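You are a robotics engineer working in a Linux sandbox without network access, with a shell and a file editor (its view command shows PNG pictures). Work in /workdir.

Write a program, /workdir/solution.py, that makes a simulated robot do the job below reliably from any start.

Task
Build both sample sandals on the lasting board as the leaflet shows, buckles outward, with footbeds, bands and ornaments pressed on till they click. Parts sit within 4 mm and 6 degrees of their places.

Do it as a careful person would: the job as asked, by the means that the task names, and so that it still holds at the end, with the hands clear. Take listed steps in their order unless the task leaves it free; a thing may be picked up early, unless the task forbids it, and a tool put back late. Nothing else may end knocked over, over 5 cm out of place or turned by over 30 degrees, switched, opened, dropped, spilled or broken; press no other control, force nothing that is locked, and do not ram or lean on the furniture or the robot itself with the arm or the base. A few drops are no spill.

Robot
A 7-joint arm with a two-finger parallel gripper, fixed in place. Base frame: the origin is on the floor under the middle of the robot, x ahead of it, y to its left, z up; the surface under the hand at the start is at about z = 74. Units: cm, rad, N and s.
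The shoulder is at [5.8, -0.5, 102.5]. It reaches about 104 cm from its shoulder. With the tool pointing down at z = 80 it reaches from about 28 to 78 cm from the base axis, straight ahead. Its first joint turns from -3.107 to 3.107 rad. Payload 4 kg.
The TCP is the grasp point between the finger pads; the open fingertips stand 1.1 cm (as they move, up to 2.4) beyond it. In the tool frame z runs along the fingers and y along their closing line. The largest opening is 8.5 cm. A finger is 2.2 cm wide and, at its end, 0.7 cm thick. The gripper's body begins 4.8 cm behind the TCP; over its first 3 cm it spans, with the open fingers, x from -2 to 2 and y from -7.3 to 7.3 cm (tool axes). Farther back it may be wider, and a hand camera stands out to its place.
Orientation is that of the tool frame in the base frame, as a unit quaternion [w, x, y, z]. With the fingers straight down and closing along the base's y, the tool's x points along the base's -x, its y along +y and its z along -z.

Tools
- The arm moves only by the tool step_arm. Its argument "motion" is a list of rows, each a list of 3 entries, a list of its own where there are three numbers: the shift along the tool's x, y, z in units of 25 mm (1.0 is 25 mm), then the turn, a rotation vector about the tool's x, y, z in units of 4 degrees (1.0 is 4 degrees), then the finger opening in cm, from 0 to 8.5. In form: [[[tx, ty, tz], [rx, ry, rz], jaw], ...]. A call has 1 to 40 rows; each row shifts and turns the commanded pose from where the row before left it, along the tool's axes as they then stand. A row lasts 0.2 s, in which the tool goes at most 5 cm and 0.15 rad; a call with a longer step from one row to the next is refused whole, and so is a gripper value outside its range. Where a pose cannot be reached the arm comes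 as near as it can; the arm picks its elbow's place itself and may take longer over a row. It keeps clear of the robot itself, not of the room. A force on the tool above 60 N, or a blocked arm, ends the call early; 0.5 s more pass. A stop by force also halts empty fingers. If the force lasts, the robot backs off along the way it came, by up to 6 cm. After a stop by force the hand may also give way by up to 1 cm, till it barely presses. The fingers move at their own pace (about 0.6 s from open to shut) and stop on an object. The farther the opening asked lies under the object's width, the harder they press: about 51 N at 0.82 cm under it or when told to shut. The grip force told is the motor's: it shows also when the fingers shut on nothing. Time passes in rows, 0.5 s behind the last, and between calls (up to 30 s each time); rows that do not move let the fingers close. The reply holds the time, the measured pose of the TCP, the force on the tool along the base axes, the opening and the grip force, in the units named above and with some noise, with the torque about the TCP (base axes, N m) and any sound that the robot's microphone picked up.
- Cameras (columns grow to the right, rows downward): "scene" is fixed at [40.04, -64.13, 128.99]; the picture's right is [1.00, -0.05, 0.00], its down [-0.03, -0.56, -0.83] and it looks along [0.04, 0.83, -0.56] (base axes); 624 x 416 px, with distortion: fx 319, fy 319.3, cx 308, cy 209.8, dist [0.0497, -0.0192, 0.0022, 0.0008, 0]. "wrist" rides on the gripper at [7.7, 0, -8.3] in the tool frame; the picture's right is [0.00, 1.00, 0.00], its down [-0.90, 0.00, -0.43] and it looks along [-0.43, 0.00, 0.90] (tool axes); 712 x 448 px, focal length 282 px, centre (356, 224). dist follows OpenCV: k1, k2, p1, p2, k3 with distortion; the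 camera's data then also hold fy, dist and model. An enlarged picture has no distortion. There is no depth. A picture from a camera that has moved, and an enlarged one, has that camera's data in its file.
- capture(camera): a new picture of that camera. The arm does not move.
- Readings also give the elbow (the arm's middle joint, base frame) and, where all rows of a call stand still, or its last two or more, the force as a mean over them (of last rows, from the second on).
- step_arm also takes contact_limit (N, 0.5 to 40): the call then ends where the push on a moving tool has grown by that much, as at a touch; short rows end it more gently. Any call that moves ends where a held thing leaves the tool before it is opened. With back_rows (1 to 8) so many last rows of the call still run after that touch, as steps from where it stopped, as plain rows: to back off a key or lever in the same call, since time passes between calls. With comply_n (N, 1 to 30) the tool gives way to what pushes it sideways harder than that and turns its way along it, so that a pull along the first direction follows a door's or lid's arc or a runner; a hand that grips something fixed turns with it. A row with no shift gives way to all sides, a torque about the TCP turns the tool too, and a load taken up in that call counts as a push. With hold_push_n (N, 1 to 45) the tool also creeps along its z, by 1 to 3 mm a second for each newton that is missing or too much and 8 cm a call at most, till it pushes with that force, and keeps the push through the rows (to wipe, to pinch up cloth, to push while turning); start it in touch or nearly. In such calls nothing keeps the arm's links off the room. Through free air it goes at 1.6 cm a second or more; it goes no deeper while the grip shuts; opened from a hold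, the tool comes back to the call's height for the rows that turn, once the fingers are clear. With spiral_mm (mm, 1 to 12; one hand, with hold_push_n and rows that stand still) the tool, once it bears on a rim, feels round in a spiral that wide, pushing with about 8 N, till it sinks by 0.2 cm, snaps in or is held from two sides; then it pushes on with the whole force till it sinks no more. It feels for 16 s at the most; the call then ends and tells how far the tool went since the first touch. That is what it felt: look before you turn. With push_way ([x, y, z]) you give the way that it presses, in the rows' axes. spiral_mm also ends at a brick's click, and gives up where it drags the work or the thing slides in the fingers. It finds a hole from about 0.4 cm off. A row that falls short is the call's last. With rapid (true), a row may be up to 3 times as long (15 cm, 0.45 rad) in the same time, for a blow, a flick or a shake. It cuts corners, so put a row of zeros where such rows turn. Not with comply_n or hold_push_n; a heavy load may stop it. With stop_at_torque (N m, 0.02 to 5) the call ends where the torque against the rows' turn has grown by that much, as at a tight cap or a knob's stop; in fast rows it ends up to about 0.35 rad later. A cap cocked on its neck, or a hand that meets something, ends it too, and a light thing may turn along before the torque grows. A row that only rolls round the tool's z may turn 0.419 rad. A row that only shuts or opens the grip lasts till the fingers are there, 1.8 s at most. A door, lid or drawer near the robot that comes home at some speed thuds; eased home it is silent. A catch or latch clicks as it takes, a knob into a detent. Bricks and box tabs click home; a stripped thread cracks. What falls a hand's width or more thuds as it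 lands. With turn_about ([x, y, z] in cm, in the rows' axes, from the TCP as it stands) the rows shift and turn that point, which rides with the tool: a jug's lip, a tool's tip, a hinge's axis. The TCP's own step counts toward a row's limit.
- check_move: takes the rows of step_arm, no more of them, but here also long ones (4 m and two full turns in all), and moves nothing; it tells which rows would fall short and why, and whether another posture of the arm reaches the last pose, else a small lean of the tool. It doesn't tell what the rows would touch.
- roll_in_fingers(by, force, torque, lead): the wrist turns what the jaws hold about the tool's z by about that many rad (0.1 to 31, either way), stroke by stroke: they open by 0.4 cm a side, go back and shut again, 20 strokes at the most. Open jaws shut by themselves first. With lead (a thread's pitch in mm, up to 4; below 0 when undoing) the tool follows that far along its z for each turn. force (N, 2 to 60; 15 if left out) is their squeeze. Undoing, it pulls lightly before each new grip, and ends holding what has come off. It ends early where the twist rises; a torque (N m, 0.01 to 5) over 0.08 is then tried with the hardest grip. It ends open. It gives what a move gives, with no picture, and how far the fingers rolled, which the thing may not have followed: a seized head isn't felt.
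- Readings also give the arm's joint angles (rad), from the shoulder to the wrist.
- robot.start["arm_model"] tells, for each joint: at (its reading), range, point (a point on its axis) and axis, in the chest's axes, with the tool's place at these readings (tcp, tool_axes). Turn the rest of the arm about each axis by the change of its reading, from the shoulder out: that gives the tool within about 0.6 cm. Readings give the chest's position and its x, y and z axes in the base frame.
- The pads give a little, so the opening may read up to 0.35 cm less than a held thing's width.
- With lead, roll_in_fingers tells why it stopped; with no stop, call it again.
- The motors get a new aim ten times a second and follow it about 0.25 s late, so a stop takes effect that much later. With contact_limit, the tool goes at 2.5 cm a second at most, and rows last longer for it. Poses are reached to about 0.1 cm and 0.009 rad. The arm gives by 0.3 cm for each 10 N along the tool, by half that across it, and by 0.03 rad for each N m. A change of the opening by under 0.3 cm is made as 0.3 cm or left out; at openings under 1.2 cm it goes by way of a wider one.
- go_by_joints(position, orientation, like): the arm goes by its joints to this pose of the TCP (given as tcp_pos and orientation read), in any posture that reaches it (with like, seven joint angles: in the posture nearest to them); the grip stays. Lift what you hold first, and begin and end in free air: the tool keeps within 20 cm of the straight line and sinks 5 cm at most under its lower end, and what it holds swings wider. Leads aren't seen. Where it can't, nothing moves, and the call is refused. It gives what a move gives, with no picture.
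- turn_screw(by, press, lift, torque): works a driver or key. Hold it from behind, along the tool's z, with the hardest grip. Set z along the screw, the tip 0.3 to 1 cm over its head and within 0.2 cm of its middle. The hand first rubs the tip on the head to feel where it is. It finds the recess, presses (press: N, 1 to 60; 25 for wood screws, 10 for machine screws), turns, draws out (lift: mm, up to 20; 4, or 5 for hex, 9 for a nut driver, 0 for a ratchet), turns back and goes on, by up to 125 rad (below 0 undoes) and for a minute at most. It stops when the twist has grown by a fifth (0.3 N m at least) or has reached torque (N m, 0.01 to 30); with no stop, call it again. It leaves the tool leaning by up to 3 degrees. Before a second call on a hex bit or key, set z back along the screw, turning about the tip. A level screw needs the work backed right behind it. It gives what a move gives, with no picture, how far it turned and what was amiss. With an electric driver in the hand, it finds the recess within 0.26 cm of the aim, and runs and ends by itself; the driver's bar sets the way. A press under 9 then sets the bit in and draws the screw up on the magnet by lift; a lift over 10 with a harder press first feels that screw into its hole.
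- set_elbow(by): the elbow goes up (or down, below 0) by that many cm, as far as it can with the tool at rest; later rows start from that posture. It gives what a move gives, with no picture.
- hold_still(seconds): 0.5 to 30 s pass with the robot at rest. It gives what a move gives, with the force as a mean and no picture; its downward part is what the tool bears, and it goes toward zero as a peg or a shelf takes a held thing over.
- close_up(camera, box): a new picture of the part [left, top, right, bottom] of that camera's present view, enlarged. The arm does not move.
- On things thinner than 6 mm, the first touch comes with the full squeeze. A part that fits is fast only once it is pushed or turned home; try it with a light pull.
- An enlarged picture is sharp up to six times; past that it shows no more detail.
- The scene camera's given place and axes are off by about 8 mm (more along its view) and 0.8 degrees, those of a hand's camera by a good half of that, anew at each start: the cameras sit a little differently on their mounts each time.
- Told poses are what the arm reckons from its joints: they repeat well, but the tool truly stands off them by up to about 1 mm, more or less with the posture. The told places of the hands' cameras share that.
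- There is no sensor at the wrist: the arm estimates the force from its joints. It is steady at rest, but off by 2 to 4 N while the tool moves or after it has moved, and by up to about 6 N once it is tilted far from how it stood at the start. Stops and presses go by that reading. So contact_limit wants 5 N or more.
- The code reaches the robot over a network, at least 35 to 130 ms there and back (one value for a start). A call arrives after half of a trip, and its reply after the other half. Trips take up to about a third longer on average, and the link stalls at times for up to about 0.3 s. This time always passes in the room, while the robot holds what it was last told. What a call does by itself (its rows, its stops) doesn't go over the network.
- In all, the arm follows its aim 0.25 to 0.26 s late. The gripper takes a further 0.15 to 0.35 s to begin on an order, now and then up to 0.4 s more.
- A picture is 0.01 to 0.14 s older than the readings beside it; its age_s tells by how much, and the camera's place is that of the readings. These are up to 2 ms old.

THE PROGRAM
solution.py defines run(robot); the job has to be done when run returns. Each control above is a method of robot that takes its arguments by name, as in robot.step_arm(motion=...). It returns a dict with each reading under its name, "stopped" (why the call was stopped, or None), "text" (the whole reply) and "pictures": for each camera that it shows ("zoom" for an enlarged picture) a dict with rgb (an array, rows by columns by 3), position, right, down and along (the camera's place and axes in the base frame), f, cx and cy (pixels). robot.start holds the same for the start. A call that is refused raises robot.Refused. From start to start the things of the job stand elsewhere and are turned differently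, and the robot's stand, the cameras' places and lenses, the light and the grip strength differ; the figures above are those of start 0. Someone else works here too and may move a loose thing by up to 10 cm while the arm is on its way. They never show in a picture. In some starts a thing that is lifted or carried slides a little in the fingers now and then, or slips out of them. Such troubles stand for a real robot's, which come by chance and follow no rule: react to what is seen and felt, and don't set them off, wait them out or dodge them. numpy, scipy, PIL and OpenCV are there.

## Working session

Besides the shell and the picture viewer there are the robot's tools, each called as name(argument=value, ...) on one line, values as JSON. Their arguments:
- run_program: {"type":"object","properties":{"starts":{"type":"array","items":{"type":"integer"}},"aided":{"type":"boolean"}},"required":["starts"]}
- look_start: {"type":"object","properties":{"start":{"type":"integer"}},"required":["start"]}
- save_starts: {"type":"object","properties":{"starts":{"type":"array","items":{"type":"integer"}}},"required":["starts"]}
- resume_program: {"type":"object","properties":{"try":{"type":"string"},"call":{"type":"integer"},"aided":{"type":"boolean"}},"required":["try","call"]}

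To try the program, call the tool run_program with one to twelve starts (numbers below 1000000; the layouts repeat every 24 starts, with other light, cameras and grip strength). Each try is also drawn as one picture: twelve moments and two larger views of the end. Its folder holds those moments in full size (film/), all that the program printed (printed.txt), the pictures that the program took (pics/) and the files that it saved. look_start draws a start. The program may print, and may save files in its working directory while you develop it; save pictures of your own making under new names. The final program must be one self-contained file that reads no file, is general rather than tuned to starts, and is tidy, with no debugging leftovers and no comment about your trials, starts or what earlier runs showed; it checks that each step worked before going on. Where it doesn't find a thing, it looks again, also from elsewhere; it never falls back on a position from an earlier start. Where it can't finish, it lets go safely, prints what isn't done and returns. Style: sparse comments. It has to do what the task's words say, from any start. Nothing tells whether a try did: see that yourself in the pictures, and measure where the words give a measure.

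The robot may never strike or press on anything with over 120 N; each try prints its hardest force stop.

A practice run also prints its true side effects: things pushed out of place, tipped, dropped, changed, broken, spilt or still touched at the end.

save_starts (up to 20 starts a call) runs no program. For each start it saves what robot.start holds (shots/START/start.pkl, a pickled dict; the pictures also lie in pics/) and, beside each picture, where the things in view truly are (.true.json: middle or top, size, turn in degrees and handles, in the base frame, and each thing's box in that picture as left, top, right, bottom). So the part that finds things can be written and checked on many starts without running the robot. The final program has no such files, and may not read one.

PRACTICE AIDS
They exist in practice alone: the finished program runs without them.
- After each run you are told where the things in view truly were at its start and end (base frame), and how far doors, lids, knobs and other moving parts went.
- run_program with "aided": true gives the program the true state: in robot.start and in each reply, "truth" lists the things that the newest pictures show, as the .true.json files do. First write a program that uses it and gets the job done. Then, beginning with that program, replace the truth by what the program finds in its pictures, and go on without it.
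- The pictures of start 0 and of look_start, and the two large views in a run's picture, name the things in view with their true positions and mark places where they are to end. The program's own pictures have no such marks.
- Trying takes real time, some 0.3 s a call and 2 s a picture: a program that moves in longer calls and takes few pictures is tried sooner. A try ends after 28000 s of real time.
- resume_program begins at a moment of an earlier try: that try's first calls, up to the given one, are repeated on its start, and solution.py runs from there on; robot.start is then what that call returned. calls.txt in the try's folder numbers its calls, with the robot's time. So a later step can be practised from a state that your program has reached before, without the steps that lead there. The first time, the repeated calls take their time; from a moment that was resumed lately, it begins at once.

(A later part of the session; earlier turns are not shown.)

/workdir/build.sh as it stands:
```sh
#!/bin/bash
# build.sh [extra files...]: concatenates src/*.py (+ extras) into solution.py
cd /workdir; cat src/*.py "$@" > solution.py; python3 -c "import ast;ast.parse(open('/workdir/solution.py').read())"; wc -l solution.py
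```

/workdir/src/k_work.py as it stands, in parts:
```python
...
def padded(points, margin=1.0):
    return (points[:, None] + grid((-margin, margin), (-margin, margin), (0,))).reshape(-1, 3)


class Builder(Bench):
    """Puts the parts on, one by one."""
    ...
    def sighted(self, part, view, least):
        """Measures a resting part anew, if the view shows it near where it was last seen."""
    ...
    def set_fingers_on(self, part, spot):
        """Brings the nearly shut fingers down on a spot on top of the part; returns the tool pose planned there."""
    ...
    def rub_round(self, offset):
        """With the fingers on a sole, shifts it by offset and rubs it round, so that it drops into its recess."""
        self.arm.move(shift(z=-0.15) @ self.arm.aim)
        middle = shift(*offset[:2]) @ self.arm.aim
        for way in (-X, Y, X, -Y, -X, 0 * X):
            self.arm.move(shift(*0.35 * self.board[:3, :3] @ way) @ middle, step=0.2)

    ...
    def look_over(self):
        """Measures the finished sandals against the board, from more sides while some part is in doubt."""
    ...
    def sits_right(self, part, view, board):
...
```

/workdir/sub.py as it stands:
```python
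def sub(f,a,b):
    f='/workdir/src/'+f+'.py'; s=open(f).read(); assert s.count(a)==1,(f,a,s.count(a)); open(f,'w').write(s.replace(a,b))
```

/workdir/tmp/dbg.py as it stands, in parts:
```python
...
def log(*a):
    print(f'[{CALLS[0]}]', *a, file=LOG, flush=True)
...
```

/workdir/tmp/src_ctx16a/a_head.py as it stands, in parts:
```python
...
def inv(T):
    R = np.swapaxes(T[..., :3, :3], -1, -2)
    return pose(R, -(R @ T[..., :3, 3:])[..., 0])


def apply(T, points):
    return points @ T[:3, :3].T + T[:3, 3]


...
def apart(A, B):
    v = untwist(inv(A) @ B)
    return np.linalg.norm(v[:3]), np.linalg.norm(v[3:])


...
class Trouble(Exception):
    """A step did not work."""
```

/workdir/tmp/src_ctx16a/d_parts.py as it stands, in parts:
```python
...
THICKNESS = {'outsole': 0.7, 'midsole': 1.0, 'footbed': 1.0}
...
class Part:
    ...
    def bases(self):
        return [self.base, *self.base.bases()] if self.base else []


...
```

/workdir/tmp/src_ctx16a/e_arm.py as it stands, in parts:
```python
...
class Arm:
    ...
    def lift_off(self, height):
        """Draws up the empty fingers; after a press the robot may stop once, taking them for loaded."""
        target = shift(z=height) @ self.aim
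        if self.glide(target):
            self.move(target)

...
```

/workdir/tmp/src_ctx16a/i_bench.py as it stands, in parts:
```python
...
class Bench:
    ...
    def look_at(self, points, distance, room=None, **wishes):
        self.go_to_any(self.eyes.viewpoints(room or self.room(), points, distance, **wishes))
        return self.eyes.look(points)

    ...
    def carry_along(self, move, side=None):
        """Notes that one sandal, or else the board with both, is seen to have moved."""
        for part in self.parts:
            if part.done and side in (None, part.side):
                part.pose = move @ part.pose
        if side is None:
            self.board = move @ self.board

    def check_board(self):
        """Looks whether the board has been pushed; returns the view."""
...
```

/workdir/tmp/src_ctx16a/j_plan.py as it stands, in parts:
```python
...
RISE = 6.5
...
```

```bash
cd /workdir && grep -v swing runs/074_start610/log.txt | sed 's/joints allow a turn.*z of: \[[^]]*\]//' | cut -c1-160 | head -150
```

```text
[586]     hold_still 0 {'seconds': 0.5} [60.48, 23.12, 90.43] F [-0.4, -1.4, 0.5] gap 4.04 0.1  mean force: [-0.36, -1.25, 0.49]
[589]     step_arm 3  [60.48, 23.12, 90.44] F [-0.5, -1.2, 0.3] gap 8.53 0.1  mean force: [-0.38, -1.24, 0.5] 
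[591] view 0
[591] check left footbed [-0.13 -0.07 0.24 | 0.1 0.3 0.9] 0.81
[591] check right footbed [0.09 0.12 0.13 | 0.1 -0.1 -0.3] 0.82
[591] check left instep band [0.11 -0.04 0.23 | -0.0 -0.0 -0.9] 0.84
[591] check right instep band [0.11 0.01 0.09 | -0.4 -0.3 0.1] 0.88
[591] check left buckle band [0.09 0.16 0.27 | -0.2 0.0 0.9] 0.8
[591] check right buckle band [0.13 0.16 0.05 | 0.1 -0.1 -0.8] 0.79
[591] check left toe band [0.10 0.20 0.29 | 0.4 -0.3 -178.9] 0.7
[591] check right toe band [0.12 0.13 0.09 | -0.0 -0.1 179.1] 0.83
[591] check left concho [0.11 0.28 0.24 | 0.3 -0.1 -179.2] 0.78
[591] check right concho [0.08 0.08 0.10 | -0.4 0.0 44.5] 0.77
[591] check left flower [0.12 0.37 0.29 | 0.5 -0.6 -178.6] 0.98
[591] check right flower [0.09 0.14 0.08 | 0.0 -0.1 134.5] 0.9
[593] view 1
[593] check left footbed [-0.12 -0.03 0.29 | 0.1 0.4 0.8] 0.84
[593] check left instep band [0.11 0.17 0.23 | -0.1 -0.2 1.1] 0.79
[593] check left buckle band [0.06 0.17 0.26 | -0.2 -0.0 0.8] 0.69
[593] check left toe band [0.08 0.20 0.29 | 0.4 -0.3 -179.0] 0.78
[593] check left concho [0.08 0.32 0.23 | 0.3 -0.1 -179.1] 0.96
[593] check left flower [0.08 0.36 0.29 | 0.5 -0.7 -178.5] 0.92
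[595] view 2
[595] check left footbed [-0.13 -0.02 0.27 | 0.0 0.3 1.0] 0.87
[595] check left instep band [0.10 0.14 0.22 | -0.1 0.0 1.1] 0.94
[595] check left buckle band [0.08 0.16 0.27 | -0.2 -0.0 0.8] 0.8
[595] check left toe band [0.09 0.21 0.29 | 0.4 -0.3 -179.0] 0.79
[595] check left concho [0.11 0.35 0.23 | 0.3 -0.1 -179.1] 0.93
[595] check left flower [0.09 0.37 0.29 | 0.5 -0.6 -178.7] 0.9
[597] view 3
[597] check left footbed [-0.10 -0.08 0.25 | 0.1 0.3 1.0] 0.9
[597] check left instep band [0.12 0.07 0.23 | -0.1 -0.1 1.1] 0.87
[597] check left buckle band [0.06 0.12 0.27 | -0.2 0.0 1.2] 0.75
[597] check left toe band [0.08 0.18 0.29 | 0.4 -0.3 -178.8] 0.77
[597] check left concho [0.09 0.36 0.23 | 0.3 -0.1 -179.1] 0.82
[597] check left flower [0.10 0.35 0.29 | 0.5 -0.6 -178.8] 0.96
[598]     step_arm 3  [67.7, 16.65, 99.73] F [-0.8, -0.4, 0.9] gap 0.72 0.1  mean force: [-1.17, -0.65, 0.82] 
[600]     step_arm 2  [74.32, 12.67, 82.56] F [-0.4, -1.0, 0.2] gap 0.72 0.1  
[601]     step_arm 14 {'contact_limit': 6} [74.28, 12.69, 81.23] F [-0.6, -0.2, 1.9] gap 0.68 0.1 stopped in row 14: the force on the tool changed by as much as
[602]     step_arm 5 {'contact_limit': 6} [74.28, 12.69, 81.23] F [-0.4, 0.1, 1.9] gap 0.72 0.1 stopped in row 5: the force on the tool changed by as much as wa
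[603]     step_arm 1  [74.29, 12.69, 81.22] F [-0.9, -0.2, 3.6] gap 0.68 0.1  
[604]     step_arm 2  [74.09, 12.67, 81.23] F [2.5, -0.3, 3.4] gap 0.72 0.1  
[605]     step_arm 3  [74.25, 12.95, 81.22] F [-1.8, -2.2, 3.8] gap 0.68 0.1  
[606]     step_arm 3  [74.62, 12.86, 81.21] F [-1.7, 0.5, 3.7] gap 0.72 0.2  
[607]     step_arm 3  [74.41, 12.41, 81.21] F [2.0, 2.3, 3.0] gap 0.72 1.0  
[608]     step_arm 3  [74.17, 12.5, 81.22] F [2.9, -0.7, 3.7] gap 0.68 0.0  
[609]     step_arm 2  [74.2, 12.57, 81.2] F [-2.0, -0.3, 4.7] gap 0.68 0.1  
[610]     step_arm 4  [74.26, 12.74, 87.48] F [0.4, 0.1, 0.5] gap 0.72 0.1  
[611]     step_arm 3  [74.28, 12.75, 87.51] F [0.7, 0.3, 1.2] gap 0.72 0.0  mean force: [0.62, 0.19, 1.04] 
[614]     step_arm 2  [56.45, 12.59, 82.71] F [0.1, -0.6, -0.1] gap 0.72 0.1  
[615]     step_arm 14 {'contact_limit': 6} [56.47, 12.6, 80.96] F [-2.7, -0.5, 4.1] gap 0.72 0.0  
[616]     step_arm 1  [56.47, 12.6, 80.96] F [-3.3, -0.6, 5.8] gap 0.72 0.1  
[617]     step_arm 2  [56.44, 12.6, 80.96] F [1.1, -0.2, 3.9] gap 0.68 0.1  
[618]     step_arm 3  [56.48, 12.69, 80.96] F [-4.4, -3.3, 6.3] gap 0.72 0.3  
[619]     step_arm 3  [56.69, 12.7, 80.96] F [-5.7, 0.5, 6.5] gap 0.68 0.1  
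[620]     step_arm 3  [56.67, 12.49, 80.92] F [-0.5, 2.5, 4.5] gap 0.72 0.3  
[621]     step_arm 3  [56.52, 12.56, 80.96] F [3.3, -0.7, 4.5] gap 0.72 0.0  
[622]     step_arm 2  [56.51, 12.56, 80.97] F [-2.8, -1.2, 6.5] gap 0.68 0.1  
[623]     step_arm 4  [56.47, 12.55, 87.17] F [0.1, -0.3, -0.6] gap 0.72 0.1  
[624]     step_arm 3  [56.48, 12.54, 87.15] F [0.3, -0.3, -0.7] gap 8.53 0.0  mean force: [0.32, -0.4, -0.51] 
[626] view 4
[626] check left footbed [-0.02 0.03 0.23 | 0.1 0.3 0.1] 0.87
[626] check right footbed [0.09 0.12 0.13 | 0.2 -0.1 -0.3] 0.88
[626] check left instep band [0.08 0.08 0.23 | -0.1 -0.2 -0.1] 0.71
[626] check right instep band [0.11 0.02 0.09 | -0.4 -0.2 0.1] 0.87
[626] check left buckle band [-0.03 -0.02 0.27 | -0.3 -0.0 0.6] 0.73
[626] check right buckle band [0.13 0.17 0.05 | 0.1 -0.2 -0.9] 0.77
[626] check left toe band [-0.05 0.01 0.28 | 0.4 -0.3 -179.6] 0.77
[626] check right toe band [0.12 0.14 0.09 | -0.0 -0.1 179.1] 0.78
[626] check left concho [-0.08 0.13 0.23 | 0.3 -0.1 -179.1] 0.68
[626] check right concho [0.09 0.09 0.10 | -0.4 0.0 44.5] 0.78
[626] check left flower [-0.02 0.00 0.28 | 0.5 -0.6 -179.2] 0.98
[626] check right flower [0.09 0.15 0.08 | 0.0 -0.1 134.5] 0.92
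[628] view 5
[628] check left footbed [-0.03 -0.03 0.22 | 0.0 0.2 0.4] 0.96
[628] check left instep band [0.06 0.09 0.24 | 0.0 -0.2 -0.4] 0.8
[628] check left buckle band [-0.03 0.08 0.26 | -0.2 -0.1 0.2] 0.71
[628] check left toe band [-0.07 0.09 0.28 | 0.4 -0.3 -179.7] 0.75
[628] check left concho [0.02 0.02 0.22 | 0.3 -0.1 -179.2] 0.83
[628] check left flower [-0.05 0.07 0.28 | 0.5 -0.6 -179.4] 0.89
[630] view 6
[630] check left footbed [-0.04 -0.00 0.22 | 0.0 0.3 0.3] 0.95
[630] check left instep band [0.07 -0.01 0.22 | -0.0 -0.1 0.4] 0.85
[630] check left buckle band [0.01 0.03 0.27 | -0.3 -0.0 0.0] 0.77
[630] check left toe band [-0.02 0.03 0.30 | -0.5 0.3 180.0] 0.85
[630] check left concho [0.06 0.01 0.23 | 0.3 -0.1 -179.2] 0.92
[630] check left flower [-0.00 0.04 0.28 | 0.5 -0.6 -179.6] 0.85
[632] view 7
[632] check left footbed [-0.03 0.02 0.24 | 0.1 0.3 0.2] 0.81
[632] check left instep band [0.06 -0.12 0.22 | -0.0 -0.2 0.3] 0.86
[632] check left buckle band [-0.01 -0.01 0.27 | -0.3 -0.0 -0.4] 0.76
[632] check left toe band [-0.04 -0.03 0.28 | 0.4 -0.3 -179.6] 0.77
[632] check left concho [-0.02 0.12 0.23 | 0.3 -0.1 -179.2] 0.76
[632] check left flower [-0.03 -0.03 0.28 | 0.5 -0.6 -179.3] 0.92
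[633]     step_arm 3  [67.73, 16.64, 99.69] F [-1.4, -0.2, 1.8] gap 0.68 0.1  mean force: [-1.43, -0.16, 1.73] 
[635]     step_arm 2  [74.36, 12.74, 82.59] F [-0.4, -1.1, 0.1] gap 0.68 0.0  
[636]     step_arm 14 {'contact_limit': 6} [74.33, 12.72, 80.9] F [-1.6, -1.2, 3.3] gap 0.72 0.4  
[637]     step_arm 1  [74.33, 12.72, 80.9] F [-2.3, -1.2, 4.7] gap 0.72 0.1  
[638]     step_arm 2  [74.3, 12.71, 80.91] F [3.1, -0.9, 4.9] gap 0.68 0.2  
[639]     step_arm 3  [74.33, 12.75, 80.9] F [-2.5, -4.3, 6.4] gap 0.72 0.5  
[640]     step_arm 3  [74.58, 12.79, 80.91] F [-4.6, 0.9, 6.0] gap 0.68 0.0  
[641]     step_arm 3  [74.53, 12.61, 80.89] F [1.0, 2.1, 4.6] gap 0.68 0.0  
[642]     step_arm 3  [74.25, 12.61, 80.93] F [2.9, -1.1, 4.9] gap 0.72 0.5  
[643]     step_arm 2  [74.27, 12.62, 80.92] F [-3.6, -1.9, 6.2] gap 0.72 0.4  
[644]     step_arm 4  [74.29, 12.69, 86.92] F [-0.6, -1.6, -0.5] gap 0.68 0.1  
[645]     step_arm 3  [74.3, 12.7, 86.88] F [-0.7, -1.5, -0.4] gap 0.68 0.1  mean force: [-0.61, -1.54, -0.4] 
[648]     step_arm 2  [56.43, 12.56, 82.71] F [0.1, -1.1, -2.3] gap 0.68 0.0  
[649]     step_arm 14 {'contact_limit': 6} [56.45, 12.59, 80.96] F [-1.0, -2.6, 0.1] gap 0.68 0.1 stopped in row 14: the force on the tool changed by as much as
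[650]     step_arm 1  [56.45, 12.6, 80.95] F [-1.9, -2.9, 3.4] gap 0.68 0.1  
[651]     step_arm 2  [56.32, 12.58, 80.97] F [2.1, -2.3, 2.3] gap 0.68 0.0  
[652]     step_arm 3  [56.43, 12.82, 80.98] F [-3.0, -4.4, 4.4] gap 0.68 0.0  
[653]     step_arm 3  [56.85, 12.65, 80.96] F [-2.2, -1.1, 2.1] gap 0.68 0.1  
[654]     step_arm 3  [56.54, 12.22, 80.99] F [0.7, -1.4, 1.7] gap 0.68 0.0  
[655]     step_arm 3  [56.31, 12.43, 80.97] F [1.1, -3.3, 2.9] gap 0.68 0.0  
[656]     step_arm 2  [56.32, 12.44, 80.97] F [-3.1, -3.7, 5.0] gap 0.68 0.0  
[657]     step_arm 4  [56.42, 12.63, 87.29] F [-0.2, -1.8, -0.7] gap 0.68 0.1  
[658]     step_arm 3  [56.43, 12.65, 87.27] F [-0.1, -1.9, -0.6] gap 8.53 0.0  mean force: [-0.11, -1.93, -0.62] 
[660] view 8
[660] check left footbed [-0.01 0.03 0.23 | 0.1 0.3 0.4] 0.85
[660] check right footbed [0.08 0.11 0.13 | 0.2 -0.1 -0.2] 0.86
[660] check left instep band [0.03 -0.11 0.22 | -0.0 -0.1 -0.4] 0.98
[660] check right instep band [0.09 0.00 0.09 | -0.4 -0.2 0.4] 0.8
[660] check left buckle band [-0.05 0.03 0.27 | -0.2 -0.0 0.8] 0.69
[660] check right buckle band [0.13 0.16 0.05 | 0.1 -0.2 -0.9] 0.72
[660] check left toe band [-0.06 -0.02 0.29 | 0.4 -0.3 -179.7] 0.82
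[660] check right toe band [0.12 0.13 0.09 | -0.0 -0.1 179.1] 0.82
[660] check left concho [0.03 -0.00 0.23 | 0.3 -0.1 -179.1] 0.74
[660] check right concho [0.08 0.08 0.10 | -0.4 0.0 44.5] 0.78
[660] check left flower [-0.04 0.00 0.28 | 0.5 -0.6 -179.4] 0.98
[660] check right flower [0.09 0.14 0.08 | 0.0 -0.1 134.6] 0.91
[662] view 9
[662] check left footbed [-0.02 -0.02 0.22 | 0.0 0.2 0.4] 0.96
[662] check left instep band [0.05 0.09 0.24 | -0.0 -0.2 -0.4] 0.88
[662] check left buckle band [-0.04 0.07 0.26 | -0.2 -0.1 0.1] 0.72
[662] check left toe band [-0.08 0.10 0.29 | 0.4 -0.3 -179.6] 0.79
[662] check left concho [0.01 0.01 0.22 | 0.3 -0.1 -179.2] 0.82
[662] check left flower [-0.06 0.06 0.27 | 0.5 -0.6 -179.5] 0.89
[664] view 10
[664] check left footbed [-0.03 0.00 0.22 | 0.0 0.3 0.3] 0.95
[664] check left instep band [0.05 -0.00 0.22 | -0.0 -0.0 0.4] 0.89
[664] check left buckle band [0.02 0.19 0.27 | -0.3 -0.1 0.4] 0.69
[664] check left toe band [-0.03 0.02 0.29 | -0.5 0.3 180.0] 0.86
[664] check left concho [0.06 0.01 0.23 | 0.3 -0.1 -179.1] 0.9
[664] check left flower [-0.01 0.04 0.28 | 0.5 -0.6 -179.6] 0.85
[666] view 11
[666] check left footbed [-0.02 0.02 0.24 | 0.1 0.3 0.2] 0.81
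[666] check left instep band [0.05 -0.12 0.22 | -0.0 -0.2 0.4] 0.86
[666] check left buckle band [-0.03 -0.02 0.27 | -0.3 0.0 -0.1] 0.73
[666] check left toe band [-0.05 -0.03 0.28 | 0.4 -0.3 -179.7] 0.72
[666] check left concho [-0.02 0.12 0.23 | 0.3 -0.1 -179.1] 0.78
```

```bash
cd /workdir && cat > tmp/ed.py <<'E'
import sys; sys.path.insert(0,'/workdir')
from sub import sub
sub('k_work', '''        for x in (6.0, -10.9):
            self.set_fingers_on(footbed, footbed.top + x * X)
            self.rub_round(0 * X)
            self.arm.lift_off(RISE)
''', '''        for x in (7.5, -9.9):
            self.set_fingers_on(footbed, np.array([x, 0, THICKNESS['footbed']]))
            self.rub_round(0 * X)
            self.arm.lift_off(RISE)
        self.carry_along(footbed.place_on(self.board) @ inv(footbed.pose), footbed.side)
''')
sub('k_work', '''            doubtful = self.look_over()
''', '''            doubtful = self.look_over(0.32 if tries_left else 0.4)
''')
sub('k_work', "def look_over(self):", "def look_over(self, tolerance):")
sub('k_work', "if not self.sits_right(part, view, board)]", "if not self.sits_right(part, view, board, tolerance)]")
sub('k_work', '''    def sits_right(self, part, view, board):
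        seat = functools.reduce(np.matmul, [other.seat for other in [part, *part.bases()][::-1]], board)
''', '''    def sits_right(self, part, view, board, tolerance):
        seat = part.place_on(board)
''')
sub('k_work', "apart(place, seat)[0] < 0.4 and (place - seat)[2, 3] < 0.19", "apart(place, seat)[0] < tolerance and (place - seat)[2, 3] < 0.6 * tolerance")
sub('d_parts', '''        return [self.base, *self.base.bases()] if self.base else []
''', '''        return [self.base, *self.base.bases()] if self.base else []

    def place_on(self, board):
        return (self.base.place_on(board) if self.base else board) @ self.seat
''')
E
python3 tmp/ed.py && ./build.sh tmp/dbg.py tmp/res.py; grep -n "functools" src/*.py
```

```text
2497 solution.py
src/a_head.py:4:import functools
src/f_room.py:15:@functools.lru_cache(None)
```

resume_program(try="073_start610", call=585)

```text
start 610: the program ran to its end; ended at 1159 s after 42 calls; force stops 0; side effects: none; picture: runs/075_start610/film.png
truly, at the start (base frame, cm): left outsole middle [67.5, -0.9, 75.1], turned 91.0 degrees; left midsole middle [70.9, 48.9, 74.5], turned 110.0 degrees; right outsole middle [70.0, 34.8, 75.1], turned 87.0 degrees; right midsole middle [70.4, -14.2, 74.5], turned 89.0 degrees; left footbed middle [77.6, -29.7, 74.5], turned 79.0 degrees; toe band middle [51.4, -4.9, 75.0], turned -15.0 degrees; flower ornament middle [51.0, 13.3, 74.5], turned 99.0 degrees; buckle band middle [44.9, 50.2, 75.0], turned -167.0 degrees; instep band middle [55.8, -24.4, 75.1], turned -101.0 degrees; concho ornament middle [50.6, -13.5, 74.5], turned -180.0 degrees; right footbed middle [58.0, 67.6, 74.5], turned -59.0 degrees; toe band middle [54.2, 36.4, 75.0], turned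 -79.0 degrees; flower ornament middle [50.3, 1.5, 74.5], turned 73.0 degrees; buckle band middle [42.4, -7.2, 75.0], turned -152.0 degrees; instep band middle [52.9, 46.2, 75.1], turned -172.0 degrees; concho ornament middle [50.2, 25.2, 74.5], turned 89.0 degrees
truly, at the end (base frame, cm): left outsole middle [67.0, 12.8, 76.7], turned 90.0 degrees; left midsole middle [66.9, 12.8, 76.9], turned 90.0 degrees; right outsole middle [67.1, 23.4, 76.7], turned 90.0 degrees; right midsole middle [67.2, 23.4, 76.9], turned 90.0 degrees; left footbed middle [67.0, 12.8, 78.0], turned 90.0 degrees; toe band middle [60.3, 13.0, 79.8], turned -90.0 degrees; flower ornament middle [60.3, 13.0, 81.8], turned 90.0 degrees; buckle band middle [64.2, 12.6, 80.1], turned 90.0 degrees; instep band middle [68.1, 12.6, 80.8], turned 90.0 degrees; concho ornament middle [68.1, 12.6, 83.8], turned 168.0 degrees; right footbed middle [67.1, 23.4, 78.0], turned 90.0 degrees; toe band middle [60.5, 23.2, 79.8], turned 89.0 degrees; flower ornament middle [60.5, 23.2, 81.8], turned 179.0 degrees; buckle band middle [64.3, 23.5, 80.1], turned 89.0 degrees; instep band middle [68.3, 23.5, 80.8], turned 90.0 degrees; concho ornament middle [68.3, 23.5, 83.8], turned 120.0 degrees
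Both sandals are built.
```

```bash
cd /workdir && cat > tmp/ed.py <<'E'
import sys; sys.path.insert(0,'/workdir')
from sub import sub
sub('k_work', '''        for x in (7.5, -9.9):
''', '''        self.check_board()
        if not self.sighted(footbed, self.look_at(padded(apply(footbed.pose, footbed.points)), 28), 0.5):
            raise Trouble(f'the {footbed.name} is not where it was')
        for x in (7.5, -9.9):
''')
E
python3 tmp/ed.py && ./build.sh tmp/dbg.py tmp/res.py; grep -n "def fit_level" -A22 src/*.py | cut -c1-170; grep -n "def buckle_righted" -A12 src/*.py | cut -c1-170
```

```text
2500 solution.py
src/h_find.py:128:def fit_level(views, shape, guess, play, angle, others=()):
src/h_find.py-129-    """Like fit, for a thing that can only slide and turn on a level surface."""
src/h_find.py-130-    level = pose(guess[:3, :3].T, shape.points.mean(0))
src/h_find.py-131-    return fit(views, shape, guess, [play, play, 0.02, 0.001, 0.001, angle], level, others)
src/h_find.py-132-
src/h_find.py-133-
src/h_find.py-134-def fit_any_height(view, shape, guess, play):
src/h_find.py-135-    """Like fit_level, with a camera whose place along its view is not yet known."""
src/h_find.py-136-    best, ray = (guess, 0), unit(guess[:3, 3] - view.camera[:3, 3])
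src/h_find.py-137-    for depth in (0, 0.7, -0.7, 1.4, -1.4, 2.1, -2.1):
src/h_find.py-138-        with contextlib.suppress(Trouble):
src/h_find.py-139-            found = fit([view], shape, shift(*depth * ray) @ guess, [play, play, 0.5, 0.01, 0.01, 0.045 * play])
src/h_find.py-140-            best = max(best, found, key=lambda other: other[1])
src/h_find.py-141-        if best[1] > 0.9:
src/h_find.py-142-            break
src/h_find.py-143-    return best
src/h_find.py-144-
src/h_find.py-145-
src/h_find.py-146-def spot_board(chart, shape):
src/h_find.py-147-    """The board's pose if the chart shows it."""
src/h_find.py-148-    hulls = [[np.c_[outline, np.full(len(outline), BOARD_TOP)]] * 2 for outline in recesses()]
src/h_find.py-149-    poses = [planar(*chart.view.camera[:2, 3], yaw) for yaw in np.radians(range(0, 360, 5))]
src/h_find.py-150-    fits = []
src/h_find.py:195:def buckle_righted(view, part, T):
src/h_find.py-196-    """The pose T of a part; for a buckle band turned half round if the buckle shows on the other leg."""
src/h_find.py-197-    if part.kind != 'buckle band':
src/h_find.py-198-        return T
src/h_find.py-199-    other = T @ pose(HALF_TURN)
src/h_find.py-200-    this_leg, other_leg = (support([view], part.shape, place, marks=True) for place in (T, other))
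src/h_find.py-201-    log('buckle', round(this_leg, 2), round(other_leg, 2))  #DEV
src/h_find.py-202-    return other if other_leg > this_leg + 0.1 else T
src/h_find.py-203-
src/h_find.py-204-
src/h_find.py-205-def side_by_colour(chart, kind, mask):
src/h_find.py-206-    """The left sandal gets the red bands, the gold concho and the white flower."""
src/h_find.py-207-    if kind in BANDS:
```

resume_program(try="073_start610", call=585)

```text
start 610: the program ran to its end; ended at 1162 s after 46 calls; force stops 0; side effects: none; picture: runs/076_start610/film.png
truly, at the start (base frame, cm): left outsole middle [67.5, -0.9, 75.1], turned 91.0 degrees; left midsole middle [70.9, 48.9, 74.5], turned 110.0 degrees; right outsole middle [70.0, 34.8, 75.1], turned 87.0 degrees; right midsole middle [70.4, -14.2, 74.5], turned 89.0 degrees; left footbed middle [77.6, -29.7, 74.5], turned 79.0 degrees; toe band middle [51.4, -4.9, 75.0], turned -15.0 degrees; flower ornament middle [51.0, 13.3, 74.5], turned 99.0 degrees; buckle band middle [44.9, 50.2, 75.0], turned -167.0 degrees; instep band middle [55.8, -24.4, 75.1], turned -101.0 degrees; concho ornament middle [50.6, -13.5, 74.5], turned -180.0 degrees; right footbed middle [58.0, 67.6, 74.5], turned -59.0 degrees; toe band middle [54.2, 36.4, 75.0], turned -79.0 degrees; flower ornament middle [50.3, 1.5, 74.5], turned 73.0 degrees; buckle band middle [42.4, -7.2, 75.0], turned -152.0 degrees; instep band middle [52.9, 46.2, 75.1], turned -172.0 degrees; concho ornament middle [50.2, 25.2, 74.5], turned 89.0 degrees
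truly, at the end (base frame, cm): left outsole middle [67.0, 12.8, 76.7], turned 90.0 degrees; left midsole middle [66.9, 12.8, 76.9], turned 90.0 degrees; right outsole middle [67.1, 23.4, 76.7], turned 90.0 degrees; right midsole middle [67.2, 23.4, 76.9], turned 90.0 degrees; left footbed middle [67.0, 12.8, 78.0], turned 90.0 degrees; toe band middle [60.3, 12.9, 79.8], turned -90.0 degrees; flower ornament middle [60.3, 12.9, 81.8], turned 90.0 degrees; buckle band middle [64.2, 12.6, 80.1], turned 90.0 degrees; instep band middle [68.1, 12.6, 80.8], turned 90.0 degrees; concho ornament middle [68.1, 12.6, 83.8], turned 168.0 degrees; right footbed middle [67.1, 23.4, 78.0], turned 90.0 degrees; toe band middle [60.5, 23.2, 79.8], turned 89.0 degrees; flower ornament middle [60.5, 23.2, 81.8], turned 179.0 degrees; buckle band middle [64.3, 23.5, 80.1], turned 89.0 degrees; instep band middle [68.3, 23.5, 80.8], turned 90.0 degrees; concho ornament middle [68.3, 23.5, 83.8], turned 120.0 degrees
Both sandals are built.
```

```bash
cd /workdir && cat > tmp/force.py <<'E'

_look_over = Builder.look_over
def _forced(self, tolerance):
    out = _look_over(self, tolerance); log('LOOKOVER', [p.name for p in out])
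    if not hasattr(self, 'forced'):
        self.forced = True
        return [p for p in self.parts if p.kind == 'footbed']
    return out
Builder.look_over = _forced
E
./build.sh tmp/dbg.py tmp/force.py
```

```text
2507 solution.py
```

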